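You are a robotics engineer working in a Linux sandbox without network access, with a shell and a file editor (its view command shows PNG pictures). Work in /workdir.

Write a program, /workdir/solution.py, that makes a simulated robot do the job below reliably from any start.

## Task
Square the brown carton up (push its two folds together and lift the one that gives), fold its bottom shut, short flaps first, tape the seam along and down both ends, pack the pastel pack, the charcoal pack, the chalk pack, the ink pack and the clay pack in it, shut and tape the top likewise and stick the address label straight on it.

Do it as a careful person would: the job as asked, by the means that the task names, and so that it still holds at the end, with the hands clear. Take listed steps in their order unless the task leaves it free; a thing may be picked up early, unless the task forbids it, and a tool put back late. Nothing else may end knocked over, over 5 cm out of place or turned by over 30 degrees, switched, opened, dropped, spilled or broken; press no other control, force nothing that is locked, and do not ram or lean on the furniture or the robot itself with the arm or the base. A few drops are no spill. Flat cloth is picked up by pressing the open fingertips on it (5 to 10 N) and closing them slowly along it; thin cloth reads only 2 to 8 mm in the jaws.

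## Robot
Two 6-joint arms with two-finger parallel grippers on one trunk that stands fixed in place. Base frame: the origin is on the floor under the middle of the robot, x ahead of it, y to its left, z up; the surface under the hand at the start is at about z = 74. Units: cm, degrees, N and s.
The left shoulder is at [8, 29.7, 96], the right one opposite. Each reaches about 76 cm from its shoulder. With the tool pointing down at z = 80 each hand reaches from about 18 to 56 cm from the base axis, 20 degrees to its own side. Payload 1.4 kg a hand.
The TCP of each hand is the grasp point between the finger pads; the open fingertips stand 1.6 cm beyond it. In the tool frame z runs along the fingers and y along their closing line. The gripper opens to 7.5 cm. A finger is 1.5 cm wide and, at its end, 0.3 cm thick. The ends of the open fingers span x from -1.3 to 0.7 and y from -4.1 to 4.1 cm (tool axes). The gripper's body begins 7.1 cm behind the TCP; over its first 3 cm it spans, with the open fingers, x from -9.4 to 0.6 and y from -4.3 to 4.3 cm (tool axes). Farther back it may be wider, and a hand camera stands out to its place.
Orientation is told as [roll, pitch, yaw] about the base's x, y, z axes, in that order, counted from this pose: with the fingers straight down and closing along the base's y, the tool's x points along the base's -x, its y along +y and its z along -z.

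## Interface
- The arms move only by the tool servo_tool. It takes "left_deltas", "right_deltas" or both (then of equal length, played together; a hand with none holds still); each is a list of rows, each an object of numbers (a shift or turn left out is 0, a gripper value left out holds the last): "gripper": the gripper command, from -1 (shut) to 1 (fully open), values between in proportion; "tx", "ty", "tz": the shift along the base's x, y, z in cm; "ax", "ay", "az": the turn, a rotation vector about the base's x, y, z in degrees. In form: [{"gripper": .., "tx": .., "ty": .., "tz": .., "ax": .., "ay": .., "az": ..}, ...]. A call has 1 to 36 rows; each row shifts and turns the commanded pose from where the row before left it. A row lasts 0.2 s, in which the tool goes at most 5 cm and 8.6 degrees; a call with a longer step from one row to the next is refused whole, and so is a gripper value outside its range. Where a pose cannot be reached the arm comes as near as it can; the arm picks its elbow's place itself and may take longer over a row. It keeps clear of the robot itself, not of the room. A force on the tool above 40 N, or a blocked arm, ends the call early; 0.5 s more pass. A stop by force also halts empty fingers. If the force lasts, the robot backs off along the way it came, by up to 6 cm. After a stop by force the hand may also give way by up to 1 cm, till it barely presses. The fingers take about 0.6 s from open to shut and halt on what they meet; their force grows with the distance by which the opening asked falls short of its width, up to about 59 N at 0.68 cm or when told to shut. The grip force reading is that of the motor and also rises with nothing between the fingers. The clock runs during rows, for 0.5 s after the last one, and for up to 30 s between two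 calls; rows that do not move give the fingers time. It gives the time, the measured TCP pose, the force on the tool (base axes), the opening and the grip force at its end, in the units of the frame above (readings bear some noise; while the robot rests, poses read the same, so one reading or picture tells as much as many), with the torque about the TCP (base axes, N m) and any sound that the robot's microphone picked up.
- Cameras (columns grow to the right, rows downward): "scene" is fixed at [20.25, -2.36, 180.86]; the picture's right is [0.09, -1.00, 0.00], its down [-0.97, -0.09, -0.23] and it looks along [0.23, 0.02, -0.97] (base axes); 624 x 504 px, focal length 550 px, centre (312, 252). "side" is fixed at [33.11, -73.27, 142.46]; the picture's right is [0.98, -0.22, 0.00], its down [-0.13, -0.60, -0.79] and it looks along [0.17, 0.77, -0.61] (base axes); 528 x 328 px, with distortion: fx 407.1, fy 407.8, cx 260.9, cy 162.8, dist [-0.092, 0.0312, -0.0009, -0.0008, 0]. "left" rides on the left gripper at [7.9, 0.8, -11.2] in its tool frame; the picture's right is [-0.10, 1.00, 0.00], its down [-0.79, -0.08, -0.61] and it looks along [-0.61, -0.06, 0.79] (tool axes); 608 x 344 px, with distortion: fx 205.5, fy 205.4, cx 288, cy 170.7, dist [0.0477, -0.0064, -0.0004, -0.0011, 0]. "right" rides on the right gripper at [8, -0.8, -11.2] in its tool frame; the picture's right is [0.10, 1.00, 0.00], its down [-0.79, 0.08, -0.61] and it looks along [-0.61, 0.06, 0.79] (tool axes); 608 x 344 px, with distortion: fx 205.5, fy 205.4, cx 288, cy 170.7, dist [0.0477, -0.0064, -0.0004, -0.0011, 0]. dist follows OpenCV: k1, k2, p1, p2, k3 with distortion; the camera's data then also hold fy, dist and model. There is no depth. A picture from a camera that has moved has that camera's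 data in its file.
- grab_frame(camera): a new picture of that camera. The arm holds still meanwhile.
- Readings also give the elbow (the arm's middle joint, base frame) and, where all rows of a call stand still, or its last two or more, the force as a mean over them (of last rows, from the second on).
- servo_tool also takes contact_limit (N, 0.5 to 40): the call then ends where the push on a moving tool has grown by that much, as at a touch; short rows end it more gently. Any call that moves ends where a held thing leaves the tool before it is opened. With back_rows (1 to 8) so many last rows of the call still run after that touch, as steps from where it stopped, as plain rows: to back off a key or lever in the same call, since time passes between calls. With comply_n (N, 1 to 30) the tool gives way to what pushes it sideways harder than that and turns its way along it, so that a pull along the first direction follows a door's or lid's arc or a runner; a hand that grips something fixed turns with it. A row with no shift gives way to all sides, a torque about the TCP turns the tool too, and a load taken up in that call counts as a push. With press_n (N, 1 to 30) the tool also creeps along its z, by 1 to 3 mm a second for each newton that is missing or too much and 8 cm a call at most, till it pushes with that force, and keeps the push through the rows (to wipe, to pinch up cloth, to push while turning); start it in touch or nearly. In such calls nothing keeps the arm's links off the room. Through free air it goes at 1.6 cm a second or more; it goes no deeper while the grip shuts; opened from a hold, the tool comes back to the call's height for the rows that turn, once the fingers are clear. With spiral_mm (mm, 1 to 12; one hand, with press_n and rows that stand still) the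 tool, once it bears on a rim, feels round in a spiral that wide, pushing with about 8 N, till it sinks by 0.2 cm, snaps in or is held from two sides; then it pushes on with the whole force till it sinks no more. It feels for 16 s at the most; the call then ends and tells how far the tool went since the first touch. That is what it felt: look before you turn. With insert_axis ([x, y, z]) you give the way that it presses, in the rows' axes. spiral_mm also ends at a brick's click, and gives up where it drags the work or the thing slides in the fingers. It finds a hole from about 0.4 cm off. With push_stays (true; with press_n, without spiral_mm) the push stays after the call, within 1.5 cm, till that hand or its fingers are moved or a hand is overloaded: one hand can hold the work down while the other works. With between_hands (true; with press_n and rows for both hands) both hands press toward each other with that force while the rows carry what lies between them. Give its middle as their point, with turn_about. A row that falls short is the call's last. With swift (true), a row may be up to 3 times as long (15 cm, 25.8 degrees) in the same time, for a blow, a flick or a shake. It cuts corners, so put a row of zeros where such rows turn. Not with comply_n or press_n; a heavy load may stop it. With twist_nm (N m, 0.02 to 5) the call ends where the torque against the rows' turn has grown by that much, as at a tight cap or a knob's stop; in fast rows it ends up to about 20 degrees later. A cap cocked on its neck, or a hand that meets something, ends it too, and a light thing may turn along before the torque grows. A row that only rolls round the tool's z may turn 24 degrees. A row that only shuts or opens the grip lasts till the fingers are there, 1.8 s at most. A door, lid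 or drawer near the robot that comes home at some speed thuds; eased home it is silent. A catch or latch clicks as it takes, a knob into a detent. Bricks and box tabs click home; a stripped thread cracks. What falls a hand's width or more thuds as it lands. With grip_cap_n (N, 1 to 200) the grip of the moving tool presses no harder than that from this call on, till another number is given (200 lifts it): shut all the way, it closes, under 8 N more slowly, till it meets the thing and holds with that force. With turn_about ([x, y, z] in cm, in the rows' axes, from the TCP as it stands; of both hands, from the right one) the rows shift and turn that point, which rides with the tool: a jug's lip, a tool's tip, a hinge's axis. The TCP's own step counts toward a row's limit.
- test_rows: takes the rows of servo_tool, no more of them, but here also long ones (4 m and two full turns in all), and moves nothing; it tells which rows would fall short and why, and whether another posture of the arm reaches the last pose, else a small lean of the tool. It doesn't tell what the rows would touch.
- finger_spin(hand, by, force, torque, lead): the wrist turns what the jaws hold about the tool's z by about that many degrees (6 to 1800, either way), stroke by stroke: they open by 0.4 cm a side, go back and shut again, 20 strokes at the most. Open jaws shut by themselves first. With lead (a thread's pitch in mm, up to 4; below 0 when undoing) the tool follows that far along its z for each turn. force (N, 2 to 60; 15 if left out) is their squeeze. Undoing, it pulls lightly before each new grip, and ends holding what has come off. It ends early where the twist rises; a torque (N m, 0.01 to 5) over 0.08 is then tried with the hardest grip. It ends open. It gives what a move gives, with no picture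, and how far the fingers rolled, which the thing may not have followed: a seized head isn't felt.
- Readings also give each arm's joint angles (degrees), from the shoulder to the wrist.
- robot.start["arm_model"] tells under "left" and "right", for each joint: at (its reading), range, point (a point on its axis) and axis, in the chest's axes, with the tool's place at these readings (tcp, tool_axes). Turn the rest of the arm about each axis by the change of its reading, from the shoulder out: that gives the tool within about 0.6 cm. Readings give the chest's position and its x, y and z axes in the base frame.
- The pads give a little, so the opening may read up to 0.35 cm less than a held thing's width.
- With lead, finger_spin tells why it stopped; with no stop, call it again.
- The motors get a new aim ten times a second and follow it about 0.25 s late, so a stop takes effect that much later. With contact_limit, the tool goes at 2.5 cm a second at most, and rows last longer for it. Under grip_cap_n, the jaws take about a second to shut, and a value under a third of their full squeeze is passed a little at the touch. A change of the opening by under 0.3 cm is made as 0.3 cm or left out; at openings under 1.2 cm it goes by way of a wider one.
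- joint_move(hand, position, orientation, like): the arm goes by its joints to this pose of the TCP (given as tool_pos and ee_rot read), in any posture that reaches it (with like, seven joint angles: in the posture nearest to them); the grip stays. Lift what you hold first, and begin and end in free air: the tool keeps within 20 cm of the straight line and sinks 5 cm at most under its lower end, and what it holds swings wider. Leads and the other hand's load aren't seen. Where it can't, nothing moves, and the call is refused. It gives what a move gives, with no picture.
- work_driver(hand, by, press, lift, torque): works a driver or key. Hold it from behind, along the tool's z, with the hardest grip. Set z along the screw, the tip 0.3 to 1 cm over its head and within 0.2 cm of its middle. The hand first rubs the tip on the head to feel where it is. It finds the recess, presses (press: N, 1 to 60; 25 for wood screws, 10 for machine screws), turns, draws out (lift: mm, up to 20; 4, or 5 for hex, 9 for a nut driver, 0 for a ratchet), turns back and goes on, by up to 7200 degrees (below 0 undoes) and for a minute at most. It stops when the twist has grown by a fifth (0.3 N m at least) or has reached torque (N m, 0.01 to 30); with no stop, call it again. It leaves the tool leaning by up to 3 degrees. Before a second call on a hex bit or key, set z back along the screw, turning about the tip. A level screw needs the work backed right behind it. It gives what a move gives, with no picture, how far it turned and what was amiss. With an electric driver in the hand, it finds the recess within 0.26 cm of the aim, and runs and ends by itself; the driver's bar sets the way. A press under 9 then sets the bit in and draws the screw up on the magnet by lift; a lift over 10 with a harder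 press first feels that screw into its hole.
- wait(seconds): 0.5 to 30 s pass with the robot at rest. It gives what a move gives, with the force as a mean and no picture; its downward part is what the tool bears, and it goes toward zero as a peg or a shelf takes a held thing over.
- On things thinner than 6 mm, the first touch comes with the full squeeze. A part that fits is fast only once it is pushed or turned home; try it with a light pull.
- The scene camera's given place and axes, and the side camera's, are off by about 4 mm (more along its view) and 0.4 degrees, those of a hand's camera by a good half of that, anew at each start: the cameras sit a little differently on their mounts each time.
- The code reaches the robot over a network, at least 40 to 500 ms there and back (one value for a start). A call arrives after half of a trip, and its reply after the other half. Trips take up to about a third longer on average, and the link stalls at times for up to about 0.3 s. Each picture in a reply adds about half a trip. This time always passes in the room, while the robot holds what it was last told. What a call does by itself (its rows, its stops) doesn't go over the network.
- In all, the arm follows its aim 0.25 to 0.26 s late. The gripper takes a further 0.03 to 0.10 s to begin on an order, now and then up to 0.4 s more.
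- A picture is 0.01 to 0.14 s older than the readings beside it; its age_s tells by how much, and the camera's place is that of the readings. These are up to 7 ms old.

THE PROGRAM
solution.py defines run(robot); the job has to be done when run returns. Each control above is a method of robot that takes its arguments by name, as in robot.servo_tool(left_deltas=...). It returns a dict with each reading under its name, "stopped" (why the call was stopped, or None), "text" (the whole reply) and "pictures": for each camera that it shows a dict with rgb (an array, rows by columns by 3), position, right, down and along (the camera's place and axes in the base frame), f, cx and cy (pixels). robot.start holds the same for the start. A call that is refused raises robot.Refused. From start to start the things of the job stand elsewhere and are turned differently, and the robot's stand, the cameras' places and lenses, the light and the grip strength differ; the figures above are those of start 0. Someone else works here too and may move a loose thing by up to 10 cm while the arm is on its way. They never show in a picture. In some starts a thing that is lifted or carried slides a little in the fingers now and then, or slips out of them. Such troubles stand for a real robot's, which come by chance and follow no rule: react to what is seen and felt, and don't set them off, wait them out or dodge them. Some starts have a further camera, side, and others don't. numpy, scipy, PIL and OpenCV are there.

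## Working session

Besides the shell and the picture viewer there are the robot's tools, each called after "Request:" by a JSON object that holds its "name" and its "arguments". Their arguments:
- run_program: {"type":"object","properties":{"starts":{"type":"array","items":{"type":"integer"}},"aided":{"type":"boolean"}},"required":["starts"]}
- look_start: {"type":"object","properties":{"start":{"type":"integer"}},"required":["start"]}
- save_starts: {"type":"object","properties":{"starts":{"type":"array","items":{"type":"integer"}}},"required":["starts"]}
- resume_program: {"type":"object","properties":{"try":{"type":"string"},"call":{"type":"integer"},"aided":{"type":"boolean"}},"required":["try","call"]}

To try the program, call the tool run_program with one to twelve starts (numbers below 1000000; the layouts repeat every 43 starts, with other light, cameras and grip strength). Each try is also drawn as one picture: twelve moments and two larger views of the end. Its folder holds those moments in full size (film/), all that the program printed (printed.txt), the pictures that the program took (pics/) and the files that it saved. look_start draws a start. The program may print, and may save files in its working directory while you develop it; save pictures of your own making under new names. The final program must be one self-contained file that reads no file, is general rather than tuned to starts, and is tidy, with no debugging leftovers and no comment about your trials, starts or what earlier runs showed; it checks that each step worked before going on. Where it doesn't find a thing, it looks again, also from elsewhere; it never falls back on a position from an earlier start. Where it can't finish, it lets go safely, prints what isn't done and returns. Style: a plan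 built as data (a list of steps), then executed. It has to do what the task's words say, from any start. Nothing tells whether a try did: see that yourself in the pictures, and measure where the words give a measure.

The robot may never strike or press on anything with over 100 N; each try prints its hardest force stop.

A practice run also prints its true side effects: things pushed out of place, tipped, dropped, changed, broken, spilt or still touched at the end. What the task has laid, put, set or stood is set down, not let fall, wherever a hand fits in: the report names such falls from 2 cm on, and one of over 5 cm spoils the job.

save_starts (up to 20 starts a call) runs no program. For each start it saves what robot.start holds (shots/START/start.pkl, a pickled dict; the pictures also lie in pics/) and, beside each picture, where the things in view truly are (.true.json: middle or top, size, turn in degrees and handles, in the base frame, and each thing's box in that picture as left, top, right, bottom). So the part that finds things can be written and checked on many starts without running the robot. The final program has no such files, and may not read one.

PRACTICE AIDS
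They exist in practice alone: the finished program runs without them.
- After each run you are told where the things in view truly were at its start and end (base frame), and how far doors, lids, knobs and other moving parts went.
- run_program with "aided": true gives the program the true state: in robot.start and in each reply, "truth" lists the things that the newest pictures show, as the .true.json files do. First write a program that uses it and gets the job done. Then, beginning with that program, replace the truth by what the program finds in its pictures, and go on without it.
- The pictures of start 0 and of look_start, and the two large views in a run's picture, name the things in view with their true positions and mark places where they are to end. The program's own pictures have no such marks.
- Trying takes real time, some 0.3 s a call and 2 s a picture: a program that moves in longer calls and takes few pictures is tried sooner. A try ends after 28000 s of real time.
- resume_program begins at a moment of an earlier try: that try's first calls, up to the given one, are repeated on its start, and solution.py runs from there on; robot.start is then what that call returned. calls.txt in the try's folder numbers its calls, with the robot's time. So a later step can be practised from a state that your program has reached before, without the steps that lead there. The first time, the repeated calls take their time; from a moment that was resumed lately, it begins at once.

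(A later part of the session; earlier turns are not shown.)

View /workdir/v/m.png

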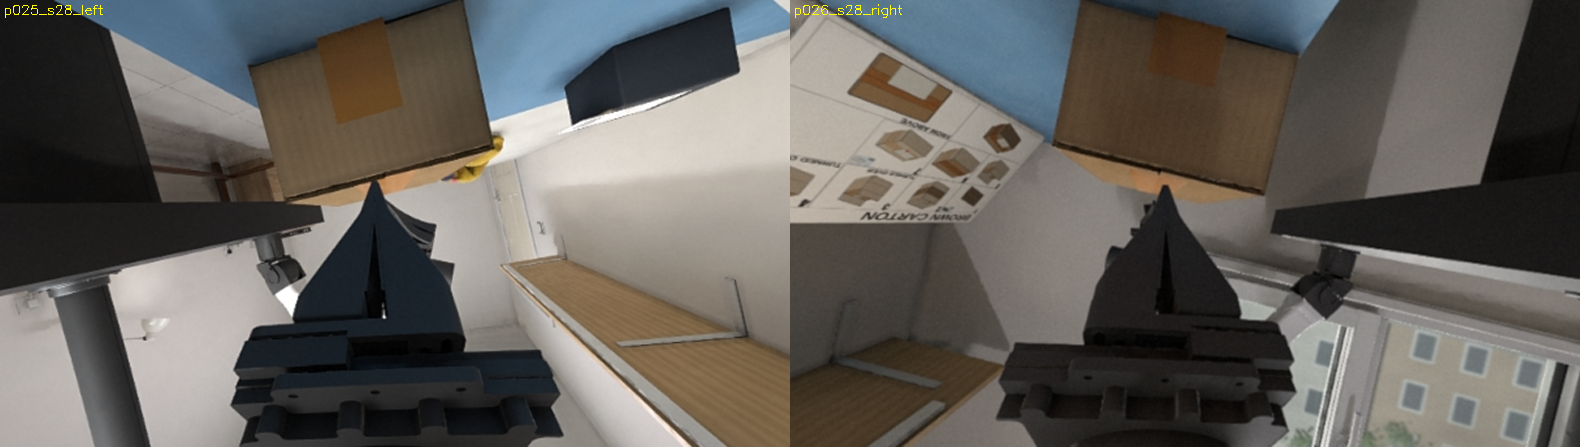

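```bash
cd /workdir; cat parts/p2_sight.py parts/p3_things.py
```

```text
# ---------------------------------------------------------------- pictures

# Hues as (log red/green, log blue/green), counted from the blue mat's.
HUES = {
    "mat": [(0, 0), (0.08, -0.03), (-0.06, 0.04)],
    "grey": [(0.24, -0.17), (0.32, -0.25)],
    "brown": [(0.48, -0.48), (0.56, -0.58)],
    "orange": [(0.7, -0.72), (0.82, -0.95), (0.92, -1.3)],
    "yellow": [(0.42, -0.9), (0.5, -1.3)],
    "red": [(0.72, -0.3), (1.0, -0.34), (1.35, -0.5)],
    "green": [(0.05, -0.42), (-0.15, -0.56), (-0.35, -0.72)],
    "blue": [(0.1, 0.17), (0, 0.3), (-0.12, 0.45)],
}
COLOURS = list(HUES) + ["dark", "white", "hidden"]
HIDDEN = COLOURS.index("hidden")
MAT_TONE = vec(-0.25, 0.16, 4.7)
CORNERS = np.array([(x, y, z) for x in (-1, 1) for y in (-1, 1) for z in (-1, 1)])


def colour_map(rgb):
    """For each pixel, its place in COLOURS."""
    log = np.log(cv2.GaussianBlur(rgb.astype(np.float32), (0, 0), 0.6) + 4)
    tone = np.stack([log[..., 0] - log[..., 1], log[..., 2] - log[..., 1], log.mean(-1)], -1)
    mat = (norm(tone[..., :2] - MAT_TONE[:2]) < 0.2) & (tone[..., 2] > 3.8)
    tone -= np.median(tone[mat], 0) if mat.sum() > 3000 else MAT_TONE
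    colours = np.argmin([np.min([np.hypot(tone[..., 0] - a, tone[..., 1] - b) for a, b in hues], 0) for hues in HUES.values()], 0)
    mat = (norm(tone[..., :2]) < 0.1).astype(np.float32)
    light = tone[..., 2] - cv2.blur(mat * tone[..., 2], (51, 51)) / (cv2.blur(mat, (51, 51)) + 0.02)
    grey = colours == COLOURS.index("grey")
    colours[grey & (light < -0.3)] = COLOURS.index("dark")
    colours[grey & (light > 0.3)] = COLOURS.index("white")
    return colours.astype(np.uint8)


def corners(solid):
    centre, rotation, half = solid
    return centre + (CORNERS * half) @ rotation.T


def hand_parts(pose, width):
    """The fingers and the gripper's body as convex sets of points."""
    finger = np.array([(x, y, z) for z, wide, thick in ((1.8, 1.2, 0.5), (-4.5, 7, 2.4), (-7.1, 9, 2.4))
                       for x in (0.9, -wide) for y in (width / 2 - 0.15, width / 2 + thick)])
    body = corners(block((-4.4, 0, -8.6), (5.2, 5.5, 1.7)))
    return [pose[0] + part @ pose[1].T for part in (finger, finger * (1, -1, 1), body)]


class View:
    """A picture sorted into colours, with the robot's own arms blanked."""

    def __init__(self, picture, rig=None, correction=UNMOVED):
        rotation = Rotation.from_matrix(np.array([picture[name] for name in ("right", "down", "along")]).T).as_matrix()
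        self.origin, self.axes = compose(correction, (vec(*picture["position"]), rotation))
        self.focal = vec(picture["f"], picture.get("fy", picture["f"]))
        self.centre = vec(picture["cx"], picture["cy"])
        self.rgb = picture["rgb"]
        if "dist" in picture:
            matrix = np.array([(self.focal[0], 0, self.centre[0]), (0, self.focal[1], self.centre[1]), (0, 0, 1)])
            self.rgb = cv2.undistort(self.rgb, matrix, vec(*picture["dist"]))
        self.colours = colour_map(self.rgb)
        hidden = (self.rgb.max(-1) == 0).astype(np.uint8) if "dist" in picture else np.zeros_like(self.colours)
        for hand in SIDE if rig else ():
            pose = rig.pose(hand)
            hidden |= self.outline(hand_parts(pose, rig.width(hand)))
            if norm(pose[0] - self.origin) > 15:
                centres, radii = arm_balls(hand, inverse(hand, *pose)[0], hand_balls(0)[-4:])
                for pixel, depth, radius in zip(self.project(centres), self.depth(centres), radii + 1):
                    if depth > radius:
                        cv2.circle(hidden, tuple(pixel.astype(int).tolist()), int(self.focal[0] * radius / depth), 1, -1)
        self.colours[hidden > 0] = HIDDEN

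    def depth(self, points):
        return (points - self.origin) @ self.axes[:, 2]

    def project(self, points):
        local = (points - self.origin) @ self.axes
        return self.centre + self.focal * np.clip(local[..., :2] / np.maximum(local[..., 2:], 0.5), -20, 20)

    def on_level(self, pixels, z):
        """Where the sight lines of pixels meet a height."""
        rays = np.concatenate([(pixels - self.centre) / self.focal, np.ones_like(pixels[..., :1])], -1) @ self.axes.T
        return self.origin + rays * (z - self.origin[2]) / np.minimum(rays[..., 2:], -1e-3)

    def weights(self, other=0.0, **weights):
        return np.array([weights.get(name, 0 if name == "hidden" else other) for name in COLOURS], np.float32)[self.colours]

    def colour_at(self, points):
        pixels = self.project(points).round().astype(int)
        inside = ((pixels >= 0) & (pixels < self.colours.shape[::-1])).all(-1)
        pixels = pixels * inside[..., None]
        return np.array(COLOURS)[np.where(inside, self.colours[pixels[..., 1], pixels[..., 0]], HIDDEN)]

    def outline(self, parts):
        """The pixels that convex sets of points cover."""
        mask = np.zeros_like(self.colours)
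        for part in parts:
            if self.depth(part).max() > 1:
                cv2.fillConvexPoly(mask, cv2.convexHull((self.project(part) * 16).round().astype(np.int32)), 1, shift=4)
        return mask

    def blank(self, *solids):
        self.colours[self.outline([corners(solid) for solid in solids]) > 0] = HIDDEN

    def share(self, parts, *colours):
        """The part of an outline's visible pixels that has one of these colours, and their number."""
        seen = self.colours[(self.outline(parts) > 0) & (self.colours != HIDDEN)]
        return np.isin(seen, [COLOURS.index(name) for name in colours]).sum() / max(len(seen), 1), len(seen)

    def patches(self, z, least, *colours):
        """The points, at a height, of each patch of these colours that covers so many square cm; largest first."""
        mask = np.isin(self.colours, [COLOURS.index(name) for name in colours]).astype(np.uint8)
        mask = cv2.morphologyEx(cv2.morphologyEx(mask, cv2.MORPH_OPEN, np.ones((2, 2))), cv2.MORPH_CLOSE, np.ones((3, 3)))
        count, labels, stats, _ = cv2.connectedComponentsWithStats(mask)
        found = []
        for label in 1 + np.flatnonzero(stats[1:, 4] > 12):
            points = self.on_level(np.argwhere(labels == label)[:, ::-1].astype(float), z)
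            area = np.sum(self.depth(points) ** 3) / self.focal.prod() / (self.origin[2] - z)
            if area > least:
                found.append((area, points))
        return [points for _, points in sorted(found, key=lambda item: -item[0])]

    def spots(self, z, apart, *colours):
        """The thickest spots of these colours, at a height and so far apart."""
        mask = np.isin(self.colours, [COLOURS.index(name) for name in colours]).astype(np.uint8)
        thickness = cv2.distanceTransform(cv2.morphologyEx(mask, cv2.MORPH_CLOSE, np.ones((2, 2))), cv2.DIST_L2, 5)
        rows, columns = np.nonzero((thickness >= cv2.dilate(thickness, np.ones((7, 7)))) & (thickness > 1.5))
        points = self.on_level(np.stack([columns, rows], -1).astype(float), z)
        sizes, found = thickness[rows, columns] * self.depth(points) / self.focal[0], []
        for i in np.argsort(-sizes):
            if 0.45 < sizes[i] < 5 and all(norm(points[i, :2] - other) > apart for other in found):
                found.append(points[i, :2])
        return found

    def fit(self, layers, starts, steps, doubt=lambda values: 0):
        """The values with which a shape best covers its colours.

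        Each layer is a function from values to convex parts, with a weight for each pixel.
        """
        def cost(values):
            return doubt(values) - sum(cv2.sumElems(cv2.copyTo(weights, self.outline(shape(values))))[0] for shape, weights in layers)

        def refine(values, scale):
            simplex = values + scale * np.vstack([np.zeros(len(steps)), np.diag(steps)])
            return minimize(cost, values, method="Nelder-Mead", options=dict(initial_simplex=simplex, xatol=0.1 * scale, fatol=1e9)).x

        best = min((refine(values, 1) for values in sorted((vec(*start) for start in starts), key=cost)[:4]), key=cost)
        return refine(refine(best, 0.5), 0.25)

# ---------------------------------------------------------------- the things; a place is (x, y, yaw)

PACKS = {"pastel": ("orange", vec(8.5, 5.6, 2.4)), "charcoal": ("dark", vec(10, 4, 2.2)),
         "chalk": ("green", vec(8.2, 5.2, 2.8)), "ink": ("blue", vec(6.2, 4.2, 4)), "clay": ("red", vec(7, 4.5, 2.4))}
LABEL, LABEL_Z = vec(11.4, 7.6, 0), 81.5
GUN_Z, ROLL, ROLLER, GUN_WEIGHT_AT = 76.9, vec(13, 2.6, 0), vec(23.5, -3.5, 0), vec(11, 1, 0)
HALF_LONG, HALF_SHORT, FLAP = 11.2, 7.7, 7.5
FLAPS = ("left", "right", "near", "far")
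BOTTOM_UP, UPRIGHT, LID = 91.3, 84.3, 0.55  # the heights of the upper short flaps' creases, and of the shut lid over them


def on(place, local, z=0):
    """Points given in a place's own axes, their heights counted from z."""
    return vec(place[0], place[1], z) + np.asarray(local) @ turn(Z, place[2]).T


def standing(place, size, floor=TABLE):
    return block((place[0], place[1], floor + size[2] / 2), vec(*size) / 2, turn(Z, place[2]))


def disc(centre, radius, low, high):
    return np.array([centre + vec(radius * cos(a), radius * sin(a), z) for a in range(0, 360, 20) for z in (low, high)])


def flat_panels(place):
    panels = ((7.5, 22, 25.3, 0.2), (-11, 15, 24.5, 0.4), (11, 15, 24.5, 0.8), (-7.5, 22, 25.3, 1.1))
    return [block(on(place, (s, 0, up), TABLE), (long / 2, wide / 2, 0.18), turn(Z, place[2])) for s, long, wide, up in panels]


def flat_shape(place):
    return [corners(panel) for panel in flat_panels(place)]


def gun_handle(place):
    return [on(place, corners(block((0.3, 0, 0), (6.3, 1.15, 1.5))), GUN_Z), on(place, disc(ROLL, 3.6, 2.7, 2.8), GUN_Z)]


def gun_roll(place):
    return [on(place, disc(ROLL, 5.3, -2.4, 2.4), GUN_Z)]


def label_shape(place, z=LABEL_Z):
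    return [corners(standing(place, LABEL, z))]


def middle(points):
    return points[:, :2].mean(0)


def find_flat(view, near=None):
    """The place of the flat carton; its yaw runs along its length, to the left."""
    weights = view.weights(brown=1, mat=-1)
    spots = [near[:2]] if near is not None else [middle(p) for p in view.patches(TABLE, 60, "brown") if middle(p)[0] < 70]
    starts = [(x + dx, y + dy, yaw) for x, y in spots[:3] for dx in (-4, 0, 4) for dy in (-4, 0, 4) for yaw in range(50, 131, 10)]
    if starts:
        place = view.fit([(flat_shape, weights)], starts, (2, 2, 5))
        if view.share(flat_shape(place), "brown")[0] > 0.85:
            return place
    return None


def axes(place):
    """The ways along the carton to its left end, and across it away from the robot."""
    return turn(Z, place[2]) @ X, turn(Z, place[2]) @ -Y


def tube_shape(place):
    """The walls of the squared carton that lies on a long side; a fourth value is the angle at its corners."""
    along, across = axes(place)
    foot = [at_height(place, TABLE) + side * HALF_LONG * along for side in (-1, 1)]
    ring = foot + [point + 2 * HALF_SHORT * (sin(place[3]) * Z + cos(place[3]) * along) for point in foot[::-1]]
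    return [np.array([point + end * across for point in (ring[i - 1], ring[i]) for end in (-12.4, 12.4)]) for i in range(4)]


def carton_shape(place, crease, flaps):
    """The standing carton with its flaps folded by these angles; a fourth value is the angle at its corners."""
    a, b = turn(Z, place[2] + (90 - place[3]) / 2) @ X * HALF_LONG, turn(Z, place[2] + (90 + place[3]) / 2) @ X * HALF_SHORT
    parts, floor = [], []
    for out, edge, angle in zip((a, -a, b, -b), (b, b, a, a), (flaps[name] for name in FLAPS)):
        rim = at_height(place, crease + 0.2) + out + np.array([edge, -edge])
        inward = -unit(out - edge * (out @ edge) / (edge @ edge))
        floor.append(rim - (crease + 0.2 - TABLE) * Z)
        parts += [np.vstack([rim, floor[-1]]), np.vstack([rim, rim + FLAP * (cos(angle) * Z + sin(angle) * inward)])]
    return parts + [np.vstack(floor)] * (crease == UPRIGHT)


def find_brown(view, shape, near, slack=4):
    """The place and corner angle with which a shape of the carton fits the picture."""
    weights = view.weights(brown=1, orange=0.5, mat=-1)
    expected, scale = np.r_[near[:3], 90], vec(1, 1, 4, slack)
    far = [middle(patch) for patch in view.patches(TABLE + 10, 80, "brown", "orange") if norm(middle(patch) - near[:2]) < 25]
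    for starts in ([expected + (x, y, yaw, 0) for x in (-2, 0, 2) for y in (-2, 0, 2) for yaw in (-10, 0, 10)],
                   [(x, y, near[2] + yaw, 90) for x, y in far[:2] for yaw in range(-90, 90, 15)]):
        if starts:
            place = view.fit([(shape, weights)], starts, (1, 1, 4, 4), lambda values: 4 * np.abs((values - expected) / scale).sum())
            bare, count = view.share(shape(place), "mat")
            brown = view.share(shape(place), "brown", "orange")[0]
            if bare < 0.06 and brown > 0.55 and count > 0.15 * view.outline(shape(place)).sum():
                return place
    return None


def find_pack(view, name, likely, floor=TABLE):
    """The place of a pack that lies flat at a height, at a spot that is likely."""
    colour, size = PACKS[name]

    def shape(place, grown=0):
        return [corners(standing(place, size + (grown, grown, 0), floor))]

    def band(place):
        return [on(place, size * [(x, y, 1) for x in (0.14, 0.42) for y in (-0.46, 0.46)], floor)]

    body = view.weights(-1, **{"grey": 0.3, "white": 0.3, "brown": -0.7, colour: 1})
    layers = [(shape, 1.3 * body), (lambda place: shape(place, 1.6), -0.3 * body), (band, view.weights(white=0.7, **{colour: -0.7}))]
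    best, best_mark = None, 0.55
    for x, y in [spot for spot in view.spots(floor + size[2], 4, colour) if likely(spot)][:8]:
        starts = [(x + d * cos(yaw), y + d * sin(yaw), yaw) for yaw in range(0, 360, 20) for d in (0, 1.5, 3)]
        place = view.fit(layers, starts, (1, 1, 8))
        (own, count), (wide, wide_count) = (view.share(shape(place, grown), colour, "white", "grey") for grown in (0, 2.4))
        spill = (wide * wide_count - own * count) / max(wide_count - count, 1)
        mark = min(own, 3 * view.share(shape(place), colour)[0], 0.2 + view.share(band(place), "white", "grey")[0],
                   1.3 * count / max(view.outline(shape(place)).sum(), 1)) - 0.6 * max(spill - 0.25, 0)
        if mark > best_mark:
            best, best_mark = place, mark
    return best


def find_gun(view, near=None):
    """The place of the tape gun's handle; its yaw points to the nose."""
    layers = [(gun_handle, view.weights(-1, red=1)), (gun_roll, view.weights(-1, red=0.5, orange=1, yellow=0.5, brown=0.4))]
    spots = [middle(patch) for patch in view.patches(GUN_Z + 2, 8, "red")]
    starts = [(*(spot - turn(Z, yaw)[:2] @ part), yaw) for spot in spots for part in (0 * ROLL, ROLL) for yaw in range(-180, 180, 15)]
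    starts = starts if near is None else [near] + [start for start in starts if norm(near[:2] - start[:2]) < 14]
    if starts:
        place = view.fit(layers, starts, (1, 1, 5))
        (red, count), (roll, _) = view.share(gun_handle(place)[:1], "red"), view.share(gun_roll(place), "red", "orange", "brown")
        if red > 0.7 and roll > 0.7 and count > 0.4 * view.outline(gun_handle(place)[:1]).sum() > 0:
            return place
    return None


def find_label(view, z=LABEL_Z, near=None):
    """The place of the address label; its yaw runs along its length."""
    weights = view.weights(-1, white=1, grey=-0.2, dark=-0.5)
    best, best_mark = None, 0.45
    for patch in view.patches(z, 25, "white"):
        x, y = middle(patch)
        if np.ptp(patch, axis=0).max() > 20 or (norm(near[:2] - (x, y)) > 14 if near is not None else not (45 < x < 95 and -45 < y < 5)):
            continue
        place = view.fit([(lambda p: label_shape(p, z), weights)], [(x, y, yaw) for yaw in range(-90, 90, 10)], (1, 1, 5))
        rim = on(place, [(x, y, 0) for x in range(-2, 7) for y in (-4.8, 4.8)], z)
        mark = view.share(label_shape(place, z), "white", "grey")[0] - np.mean(view.colour_at(rim) == "white")
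        if mark > best_mark:
            best, best_mark = vec(place[0], place[1], wrap(place[2], 180)), mark
    return best


def find_room(view):
    """The table's front edge, and solids for the wall, the board and the cloth."""
    patches = view.patches(TABLE, 40, "mat")
    if not patches:
        raise Failed("the table is not in view")
    mat = np.vstack([patch for patch in patches if abs(middle(patch)[1] - 5) < 50 and 15 < middle(patch)[0] < 95])
    front, left = np.percentile(mat[:, 0], 0.3), np.percentile(mat[:, 1], 99.8)
    lines = np.arange(0, 31, 3)
    ends = np.array([np.max(mat[abs(mat[:, 1] - y) < 1, 0], initial=55) for y in lines])
    slope = np.median([(ends[j] - ends[i]) / (lines[j] - lines[i]) for j in range(len(lines)) for i in range(j)])
    board = (np.median(ends - slope * lines), 0, -np.degrees(np.arctan(np.clip(slope, -0.3, 0.3))))
    right = max([y for y in range(-20, 0) if view.colour_at(on(board, (3.5, y, 0), TABLE)) == "mat"], default=-20)
    solids = {"wall": block((50, max(left, 40) + 6, 110), (90, 5, 60)),
              "board": block(on(board, (5, right + 30, 95)), (5, 30, 21), turn(Z, board[2]))}
    cloth = [patch for patch in view.patches(TABLE + 2, 25, "yellow") if middle(patch)[1] < -30]
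    low, high = np.percentile(cloth[0], (0.5, 99.5), axis=0) if cloth else (vec(35, -70, 76), vec(65, -42, 76))
    solids["cloth"] = block((low + high) / 2, (high - low) / 2 + (0, 0, 3))
    return front, solids


def around(place, distance):
    return lambda spot: norm(spot - place[:2]) < distance
```

```bash
cd /workdir; cat parts/p4_job.py parts/p5_square.py
```

```text
# ---------------------------------------------------------------- looking round

TIP = vec(0, 0, 1.6)
PARKED = {"left": (vec(11, 11, 99), turn(Z, -80) @ DOWN), "right": (vec(11, -47, 99), turn(Z, -80) @ DOWN)}
ASIDE = (vec(30, 28, 97), turn(Z, -40) @ DOWN)
# Joint angles, the same for both arms: high ones to search from, and unlike ones that show how far the joints are off.
LOOKOUTS = np.array([(0, 0, 82, 86, 90, 0), (25, 12, 72, 84, 90, -5), (15, -18, 100, 84, 90, 35)])
POSTURES = np.array([(-7, 41, 75, 75, 38, 0), (8, 17, 103, 34, 62, 67), (43, 24, 84, 55, 72, 89), (55, 25, 92, 68, 117, 41),
                     (20, 7, 117, 46, 91, 37), (34, -4, 134, 25, 113, -20), (29, 12, 112, 65, 95, -75), (21, 31, 77, 61, 91, -35)])
LASTING_ERRORS, PASSING_ERRORS = vec(1.5, 1.5, 1.5, 2.5, 2.5, 2.5, 1.2, 1.2, 0.8), vec(0.25, 0.25, 0.25, 0.6, 0.6, 0.5, 0.1, 0.1, 0.1)


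def leaning(towards, lean, roll=0):
    """Tool axes with the fingers leant from straight down towards a heading; unrolled, the camera is underneath."""
    return turn(Z, towards) @ turn(Y, -lean) @ DOWN @ turn(Z, roll)


def margin(hand, *poses):
    return inverse(hand, *stacked(poses))[1].min()


def footprint(place, size, z=TABLE + 1):
    """Points that cover a thing's outline at a height."""
    return on(place, [(x * size[0], y * size[1], 0) for x in np.linspace(-0.5, 0.5, 5) for y in (-0.5, 0, 0.5)], z)


class Job(Rig):
    """The robot with what it knows of the things."""

    def __init__(self, robot):
        super().__init__(robot)
        self.front, self.work, self.pack_taken_at, self.places = None, None, None, {}
        self.crease, self.flaps, self.grasp, self.anchors = BOTTOM_UP, dict.fromkeys(FLAPS, 0), None, set()
        self.solids["wall"] = block((50, 47, 110), (90, 5, 60))
        self.solids["things"] = block((60, 0, TABLE), (45, 70, 8))

    def picture(self, camera):
        return self.call("grab_frame", camera=camera)["pictures"][camera]

    def view(self, camera="scene"):
        picture = self.picture(camera)
        return View(picture, self, compose(self.pose(camera), undo(self.read_pose(camera))) if camera in SIDE else UNMOVED)

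    def views(self, name):
        """Looks at a thing: first as the arms are, then with them out of the way, then from elsewhere."""
        yield self.view()
        self.park(*[hand for hand in SIDE if not self.held[hand]])
        yield self.view()
        if "side" in self.robot.start["pictures"]:
            yield self.view("side")
        hand = "right" if name in ("gun", "label") else "left"
        for q in LOOKOUTS:
            if not self.held[hand] and self.clearance(hand, q) > 2:
                self.travel(hand, forward(hand, q)[:2], hold=2)
                yield self.view(hand)

    def park(self, *hands):
        for hand in hands:
            if norm(self.aim[hand][0] - PARKED[hand][0]) > 3:
                self.travel(hand, PARKED[hand])

    def room(self, hand, poses, width=0, ignore=()):
        """The least joint margin and the least gap of an arm at these poses."""
        q, margins = inverse(hand, *stacked(poses))
        return margins.min(), self.clearance(hand, q, width, ignore, other=False).min() if margins.min() > 0 else 0

    def gap(self, points, *ignore):
        return min(block_distance(solid, points).min() for name, solid in self.solids.items() if not name.startswith(("table", *ignore)))

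    def note(self, name, place):
        """Keeps a thing's place, and its bulk as something to keep clear of."""
        self.places[name] = place
        if name in PACKS:
            self.solids[name] = standing(place, PACKS[name][1])
        elif name == "flat":
            self.solids["carton"] = standing(place, (37.5, 25, 1.2))
        elif name == "tube":
            self.solids["carton"] = standing(place, (23.5, 25, 15.8))
        elif name == "carton":
            self.solids["carton"] = standing(place, (22.8, 15.8, self.crease + LID - TABLE + FLAP * cos(min(self.flaps.values()))))
        elif name == "label":
            self.solids["feeder"] = standing((*on(place, (2.6, 0, 0))[:2], place[2]), (12, 12, LABEL_Z - TABLE))
        elif name == "gun":
            self.solids["gun handle"] = standing((*on(place, (1, 0, 0))[:2], place[2]), (14, 2.4, 4.5))
            for yaw in (0, 60, 120):
                self.solids[f"gun roll {yaw}"] = standing((*on(place, ROLL)[:2], yaw), (9.8, 5.6, 5.6))
            self.solids["gun nose"] = standing((*on(place, (21, -2, 0))[:2], place[2]), (7.5, 5.5, 5.8))

    def forget(self, name):
        self.solids = {key: solid for key, solid in self.solids.items() if not key.startswith(name)}

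    def on_table(self, spot):
        return self.front < spot[0] < self.front + 55 and -25 < spot[1] < 55 and all(
            block_distance(self.solids[name], at_height(spot, TABLE + 2)) > -1 for name in ("wall", "board", "carton") if name in self.solids)

    def seek(self, view, name):
        """Looks for a thing in one picture, and notes it. Tells whether it was seen."""
        if name in PACKS:
            view.blank(*[(centre, rotation, half + 0.8) for key, (centre, rotation, half) in self.solids.items() if key.startswith(("feeder", "gun"))])
            place = find_pack(view, name, self.on_table)
        elif name == "tube":
            place = find_brown(view, tube_shape, self.places[name], 0.5)
        elif name == "carton":
            place = find_brown(view, lambda values: carton_shape(values, self.crease, self.flaps), self.places[name])
        elif name == "label":
            place = find_label(view)
        else:
            place = {"flat": find_flat, "gun": find_gun}[name](view, self.places.get(name))
        dbg(self, "seek", name, place)
        if place is not None:
            self.note(name, place)
        return place is not None

    def find(self, name):
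        if not any(self.seek(view, name) for view in self.views(name)):
            raise Failed(f"the {name} is nowhere to be seen")
        return self.places[name]

    def seek_near(self, name):
        """Looks at a pack with the left hand's camera, else from elsewhere. Tells how far it is from where it was."""
        known = self.places[name]
        place = find_pack(self.view("left"), name, around(known, 15))
        dbg(self, "seek near", name, place)
        if place is None:
            self.find(name)
            return np.inf
        self.note(name, place)
        return norm((place - known)[:2])

    def moved(self, name, by=1.5):
        """Looks again as the arms are, and tells whether a thing is no longer where it was."""
        known = self.places[name]
        return self.seek(self.view(), name) and max(norm(self.places[name][:2] - known[:2]), abs(self.places[name][2] - known[2]) / 5) > by


class Sighting:
    """A hand camera's picture, which tells how far the outlines of things on the mat lie from where they should."""

    def __init__(self, hand, pose, view):
        self.hand, self.view, self.q = hand, view, inverse(hand, *pose)[0]
        self.mount = compose(undo(pose), (view.origin, view.axes))
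        mat, hidden = (view.colours == COLOURS.index("mat")).astype(np.uint8), view.colours == HIDDEN
        mat = cv2.morphologyEx(cv2.morphologyEx(mat, cv2.MORPH_OPEN, np.ones((3, 3))), cv2.MORPH_CLOSE, np.ones((3, 3)))
        hidden[[0, -1]] = hidden[:, [0, -1]] = True
        mat = mat[tuple(distance_transform_edt(hidden, return_indices=True)[1])] > 0
        self.inside = cv2.GaussianBlur(np.where(mat, distance_transform_edt(mat) - 0.5, 0.5 - distance_transform_edt(~mat)), (0, 0), 1)
        self.free = distance_transform_edt(~hidden)

    def sample(self, image, points, errors):
        """A picture's values at points, for an arm with these errors."""
        self.view.origin, self.view.axes = compose(truly(self.hand, self.q, errors), self.mount)
        return map_coordinates(image, self.view.project(points).T[::-1], order=1, mode="nearest")

    def misses(self, solids, errors):
        """How far inside the mat the solids' outlines lie, in pixels, and how that grows with each error."""
        parts = [corners(solid) for solid in solids]
        points = np.vstack([np.linspace(part[i], part[i ^ bit], int(norm(part[i] - part[i ^ bit]) / 1.2) + 2)[1:-1]
                            for part in parts for i in range(8) for bit in (1, 2, 4) if i & bit])
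        points = points[(self.sample(self.free, points, errors) > 3) & (self.view.depth(points) > 3)]
        points = points[self.sample(cv2.distanceTransform(self.view.outline(parts), cv2.DIST_L2, 3), points, errors) < 1.1]
        slopes = [self.sample(self.inside, points, errors + step) - self.sample(self.inside, points, errors - step) for step in np.eye(9) / 10]
        return self.sample(self.inside, points, errors), 5 * np.array(slopes).T


def fit_errors(sightings, flat, packs):
    """How far an arm's joints and place are off, and the share of the outlines that then fits.

    Each posture has errors of its own besides, from play and sag.
    """
    spread = np.r_[LASTING_ERRORS, np.tile(PASSING_ERRORS, len(sightings))]
    values, pick = np.zeros(len(spread)), np.eye(len(spread)).reshape(-1, 9, len(spread))
    for scale in np.geomspace(12, 1, 16):
        normal, pull, fitting = np.diag(spread ** -2), -values / spread ** 2, []
        for each, mix in zip(sightings, pick[0] + pick[1:]):
            misses, slopes = each.misses(flat + packs * int(scale < 6), mix @ values)
            weighted = (slopes @ mix).T / (1 + (misses / scale) ** 2) ** 2 / (2 * scale) ** 2
            normal, pull = normal + weighted @ slopes @ mix, pull - weighted @ misses
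            fitting += list(abs(misses) < 2)
        values += np.linalg.solve(normal, pull)
    return values[:9], sum(fitting) / max(len(fitting), 200)


def calibrate(job, hand):
    """Looks at the things in several postures, and so learns where a hand truly is."""
    sightings = []
    for q in POSTURES:
        job.travel(hand, forward(hand, q)[:2], width=0, hold=2)
        picture = job.picture(hand)
        sightings.append(Sighting(hand, job.read_pose(hand), View(picture, job)))
    job.park(hand)
    errors, fitting = fit_errors(sightings, flat_panels(job.places["flat"]), [job.solids[name] for name in PACKS])
    dbg(job, "errors", errors, 100 * fitting)
    if job.moved("flat", 0.8) or fitting < 0.35:
        raise Failed(f"the {hand} hand's pictures do not agree with the scene camera's")
    job.errors[hand] = errors
    job.aim[hand] = job.corrected(hand, job.asked[hand])


def choose_work_place(job):
    """The spot where the carton can turn freely, in good reach and with room for the gun's nose at its right end."""
    def cost(spot):
        outline = np.vstack([footprint((*spot, yaw), (22.8, 15.8)) for yaw in (90, 120, TAPING_YAW)])
        nose = on((*spot, TAPING_YAW), [(s, 0, 5) for s in (-14, -17)], TABLE)
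        return (norm((spot - (40.5, 0)) * (1, 0.7)) + 4 * max(0, job.front + 9.5 - spot[0])
                + 4 * max(0, 2 - job.gap(outline, "carton", "mount", "gun", *PACKS)) + 4 * max(0, 3 - job.gap(nose, "carton", "gun", *PACKS)))

    return min((vec(x, y) for x in np.arange(39, 44, 0.5) for y in np.arange(-2, 2.6, 0.5)), key=cost)


def survey(job):
    """Finds the room and all the things."""
    job.park(*SIDE)
    view = job.view()
    job.front, solids = find_room(view)
    job.solids.update(solids)
    for name in [name for name in ("flat", "label", "gun", *PACKS) if not job.seek(view, name)]:
        job.find(name)
    job.forget("things")
    job.places["gun home"], job.work = job.places["gun"], choose_work_place(job)
    dbg(job, "work", job.work, job.front)


# ---------------------------------------------------------------- squaring the carton and standing it up

JAWS, PITCH = 3.5, 15
SHUT_TIP, OUTER_TIP = vec(-0.3, 0, 1.6), vec(-0.3, JAWS / 2, 1.6)
FOLDING_YAW, TAPING_YAW = 105, 153


def fold_axes(hand, yaw, lean, pitch=0):
    """Tool axes for a fold. A hand that would lean towards the robot is pitched forward, to spare its wrist."""
    pitch = max(pitch, max(88 - yaw, 0) * max(lean - 30, 0) / 22)
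    return turn(Z, yaw - 90) @ turn(X, -lean * SIDE[hand]) @ turn(Y, -pitch) @ DOWN


def notch(angle):
    """Where a corner of this angle lies between the half open fingers."""
    return vec(-0.3, 0, 1.6 - JAWS / 2 * cos(angle / 2) / sin(angle / 2))


def beside_folds(place, aside, up):
    along, across = axes(place)
    middle = at_height(place, TABLE + up) + aside * across
    return {hand: placing(SHUT_TIP, middle + 20 * side * along, fold_axes(hand, place[2], 32 * (side > 0))) for hand, side in SIDE.items()}


def reach_folds(job):
    """Sets the shut fingertips on the table beside the two folds. Tells how far from their middle they are."""
    def mark(aside):
        rooms = [job.room(hand, [pose, shifted(pose, 4 * Z)], 0, ("table", "carton"))
                 for hand, pose in beside_folds(job.places["flat"], aside, 0).items()]
        return sum(min(joints, 10) / 3 + 2 * min(gap, 1.2) for joints, gap in rooms) - 0.15 * abs(aside)

    for _ in range(3):
        aside = max(np.arange(-3.5, 3.6, 0.5), key=mark)
        for hand, pose in beside_folds(job.places["flat"], aside, 7).items():
            job.travel(hand, pose, width=0, hold=1)
        if not job.moved("flat"):
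            break
    for up, speed in ((2, 1.2), (-0.6, 0.3)):
        job.follow({hand: [shifted(pose, job.aim[hand][0] - job.pose(hand)[0])]
                    for hand, pose in beside_folds(job.places["flat"], aside, up).items()}, speed, hold=1)
    dbg(job, "touch", aside, mark(aside), [job.spot(hand, SHUT_TIP) for hand in SIDE], job.force("left"), job.force("right"))
    if max(job.spot(hand, SHUT_TIP)[2] for hand in SIDE) > TABLE + 1.5:
        raise Failed("a fingertip found no room beside its fold")
    return aside


class Folds:
    """Pushes the flat carton's folds together between a fingertip of each hand."""

    def __init__(self, job, spot):
        self.job, self.spots, self.yaw = job, {"left": spot, "right": SHUT_TIP}, job.places["flat"][2]
        self.along = axes(job.places["flat"])[0]
        self.left = self.tip("left")
        self.right = at_height(self.left - 37.4 * self.along, self.tip("right")[2] + 0.1)

    def tip(self, hand):
        return self.job.spot(hand, self.spots[hand])

    def squeeze(self, force, lean, tilt=0, down=0):
        """Pushes with the left fold lifted to a tilt, and tells how far apart the fingertips are."""
        left = self.left - 37 * (1 - cos(tilt)) * self.along + 37 * sin(tilt) * Z
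        push = force * unit(self.right - left)
        self.job.follow({"left": [bearing("left", self.spots["left"], left, fold_axes("left", self.yaw, lean), push - down * Z)],
                         "right": [self.pusher(-push)]}, speed=1, spin=3, hold=1)
        return norm(self.tip("left") - self.tip("right"))

    def pusher(self, force):
        return bearing("right", SHUT_TIP, self.right, fold_axes("right", self.yaw, 0), force - Z)

    def buckle(self, lean, down):
        """Pushes ever harder while lifting the left fold. Tells whether it gave."""
        self.job.line("right", self.pusher(3 * self.along), speed=1, hold=1)
        gaps = [self.squeeze(7, lean, down=down)]
        dbg(self.job, "height", self.tip("left")[2] - self.left[2])
        self.left, self.right = self.tip("left"), self.tip("right")
        for force in range(8, 27, 3):
            gaps.append(self.squeeze(force, lean + 25, 18))
            if gaps[-1] < max(gaps) - 1:
                break
        dbg(self.job, "gaps", force, vec(*gaps), "truth")
        return 1 < max(gaps) - gaps[-1] < 3.5

    def lay_down(self, lean):
        self.squeeze(5, lean + 25, 18)
        self.left, self.right = self.left - 2 * self.along, self.right - 2 * self.along
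        self.squeeze(4, lean, 1)
        self.left, self.right = self.left + 1.2 * self.along + 0.3 * Z, self.right - 0.8 * self.along
        self.squeeze(0, lean, 1)


def raise_tip(job, height):
    level = job.pose("left")[0][2] + height
    for _ in range(10):
        if level - job.pose("left")[0][2] > 0.07:
            job.shift("left", Z * min(level - job.pose("left")[0][2] + 0.15, 0.5), hold=1)


def loosen(job, height):
    """Makes the creases give for the first time: a fingertip at this height has to meet the left fold at its very hinge."""
    raise_tip(job, height)
    folds = Folds(job, SHUT_TIP)
    gave = folds.buckle(32, 0 if height else 2)
    folds.lay_down(32)
    return gave


def straddle_fold(job, floor):
    """Brings the left hand's half open fingers over the left fold, the outer one just over the table."""
    tip, yaw = job.spot("left", SHUT_TIP), job.places["flat"][2]
    over, down = (placing(OUTER_TIP, at_height(tip, floor + up), fold_axes("left", yaw, 15)) for up in (3, 0.2))
    job.line("left", shifted(job.aim["left"], 3 * Z), over, width=JAWS, hold=2)
    job.line("left", shifted(down, job.aim["left"][0] - job.pose("left")[0]), speed=0.5, hold=1)
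    job.settle("left", down[0], 0.15)
    dbg(job, "straddled", job.spot("left", OUTER_TIP)[2] - floor, "truth")


def wall_way(yaw, angle):
    return cos(angle) * axes((0, 0, yaw))[0] + sin(angle) * Z


def lying_spot(job):
    return vec(min(job.work[0], job.front + 22.5), job.work[1], TABLE)


def on_corner(foot, yaw, angle, seat, push=None):
    """The left hand's aim with the lifted fold between its fingers, and its force; the right fold is at the foot."""
    corner = foot + 15.3 * wall_way(yaw, 0) + 22.2 * wall_way(yaw, angle)
    force = min(12, 0.15 * norm(foot - corner) / sin(angle)) * unit(foot - corner) if push is None else push * wall_way(yaw, angle + 90)
    force, share = force - seat * wall_way(yaw, angle), min(1, (angle - 35) / 45)
    rotation = fold_axes("left", yaw, min(60, 90 - angle / 2), PITCH * share)
    return bearing("left", (1 - share) * OUTER_TIP + share * notch(angle), corner, rotation, force), force


def open_up(job, aside):
    """Opens the buckled carton while sliding it to the work place. Tells where its right fold then is."""
    start, first = at_height(job.spot("right", SHUT_TIP), TABLE + 0.6), job.places["flat"][2]
    end = lying_spot(job) + vec(aside, -4, 0.6)
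    for angle, share, lean, seat, push in ((50, 0.2, 4, 1, None), (65, 0.6, 15, 1, None), (80, 1, 28, 1, None), (88, 1, 30, 3, 1.5)):
        foot, yaw = start + share * (end - start), first + share * (90 - first)
        aim, force = on_corner(foot, yaw, angle, seat, push)
        pusher = bearing("right", SHUT_TIP, foot, fold_axes("right", yaw, lean), (0.7 - force @ wall_way(yaw, 0)) * wall_way(yaw, 0) - 0.7 * Z)
        job.follow({"left": [aim], "right": [pusher]}, speed=1.5, spin=3)
        dbg(job, "opening", angle, job.spot("right", SHUT_TIP) - foot, "truth")
    foot = at_height(job.spot("right", SHUT_TIP), TABLE + 0.5)
    job.shift("right", 5 * Z - 6 * Y, speed=2)
    job.solids["carton"] = standing((foot[0] - aside, foot[1] + HALF_SHORT, 90), (16.5, 25, 22.8))
    job.park("right")
    return foot


def set_creases(job, foot):
    """Pushes the carton past square and onto a long side, and holds it there till its creases have set. It springs back to square."""
    def on_top(angle, force):
        point = foot + 15.3 * (sin(angle) * Z + (0.7 * cos(angle) - 0.7) * Y)
        return bearing("left", OUTER_TIP, point, fold_axes("left", 90, 5 + angle / 2, PITCH), -force * Z)

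    job.line("left", *[on_corner(foot, 90, angle, 3, 1.5)[0] for angle in (105, 120, 132)], speed=2, spin=4)
    dbg(job, "leant", job.spot("left", notch(132)) - foot, "truth")
    job.line("left", on_top(45, 6), speed=1.2, spin=4)
    job.wait(20)
    height = job.spot("left", OUTER_TIP)[2] - TABLE
    dbg(job, "bent", job.spot("left", OUTER_TIP) - foot, "truth")
    job.line("left", on_top(60, 2), on_top(75, 0), on_top(90, 0), shifted(on_top(90, 0), 5 * Z), speed=1.5, hold=2)
    job.note("tube", vec(lying_spot(job)[0], foot[1] - 2, 90))
    if abs(height - 11.3) > 2:
        raise Failed("the carton got away while its creases were bent")


def square(job):
    for height in (0, 0.3, 0.45):
        job.find("flat")
        aside = reach_folds(job)
        floor = job.spot("left", SHUT_TIP)[2]
        if loosen(job, height):
            straddle_fold(job, floor)
            folds = Folds(job, OUTER_TIP)
            if folds.buckle(15, 0):
                set_creases(job, open_up(job, aside))
                job.find("tube")
                return
            folds.lay_down(15)
        job.follow({hand: [shifted(job.aim[hand], 7 * Z)] for hand in SIDE})
    raise Failed("neither fold gave")


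def flap_pinch(centre, yaw, tipped, lead, depth=5):
    """The pose that holds the upper flap of the lying carton when that is tipped up by an angle."""
    body = turn(Z, yaw - 90) @ turn(Y, tipped)
    flap = body @ turn(Y, lead)
    return placing(TIP, centre + body @ vec(-4.7, 2.5, 7.5) - (FLAP - depth) * flap[:, 0], flap @ turn(Z, -48) @ frame(X, Y))


def stand_up(job):
    """Takes the carton by a bottom flap and stands it on its top flaps."""
    def entering(depth, lead, up):
        point, rotation = flap_pinch(centre, yaw, 0, 0, depth)
        return placing(TIP, point + rotation @ TIP + up * Z, turn(axes(place)[0], lead) @ rotation)

    job.park("right")
    for _ in range(3):
        place = job.places["tube"]
        centre, yaw = at_height(place, TABLE + HALF_SHORT + 0.1) + 2 * HALF_SHORT * cos(place[3]) * axes(place)[0], place[2]
        job.travel("left", entering(-3, 25, 2), width=OPEN, hold=1)
        if not job.moved("tube", 2):
            break
    job.line("left", entering(4.5, 20, 0.7), speed=1.5, hold=1)
    job.grip("left", 0, grip_cap_n=200)
    dbg(job, "pinched", job.width("left"), "truth")
    if not 0.1 < job.width("left") < 1:
        raise Failed("the fingers missed the flap")
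    path = []
    for tipped in range(10, 91, 8):
        share = np.interp(tipped, (16, 70), (0, 1))
        at = at_height(centre + share * (at_height(job.work, 0) - centre), TABLE + 2.5 + 12.5 * sin(tipped) + HALF_SHORT * cos(tipped))
        path.append(flap_pinch(at, yaw + share * (FOLDING_YAW - yaw), tipped, np.interp(tipped, (10, 45, 90), (15, 5, 10)), 4.5))
    job.line("left", *path, speed=2.5, spin=5, hold=2)
    dbg(job, "hung", "truth")
    stood = at_height(job.work, 86.4)
    job.line("left", flap_pinch(stood + 0.2 * Z, FOLDING_YAW, 90, 4, 4.5), flap_pinch(stood, FOLDING_YAW, 90, 0, 4.5), speed=1, spin=3, hold=1)
    job.grip("left", 3.75)
    job.line("left", flap_pinch(stood, FOLDING_YAW, 90, 0, -2.5), speed=2, hold=1)
    job.note("carton", vec(*job.work, FOLDING_YAW))
    job.find("carton")
```

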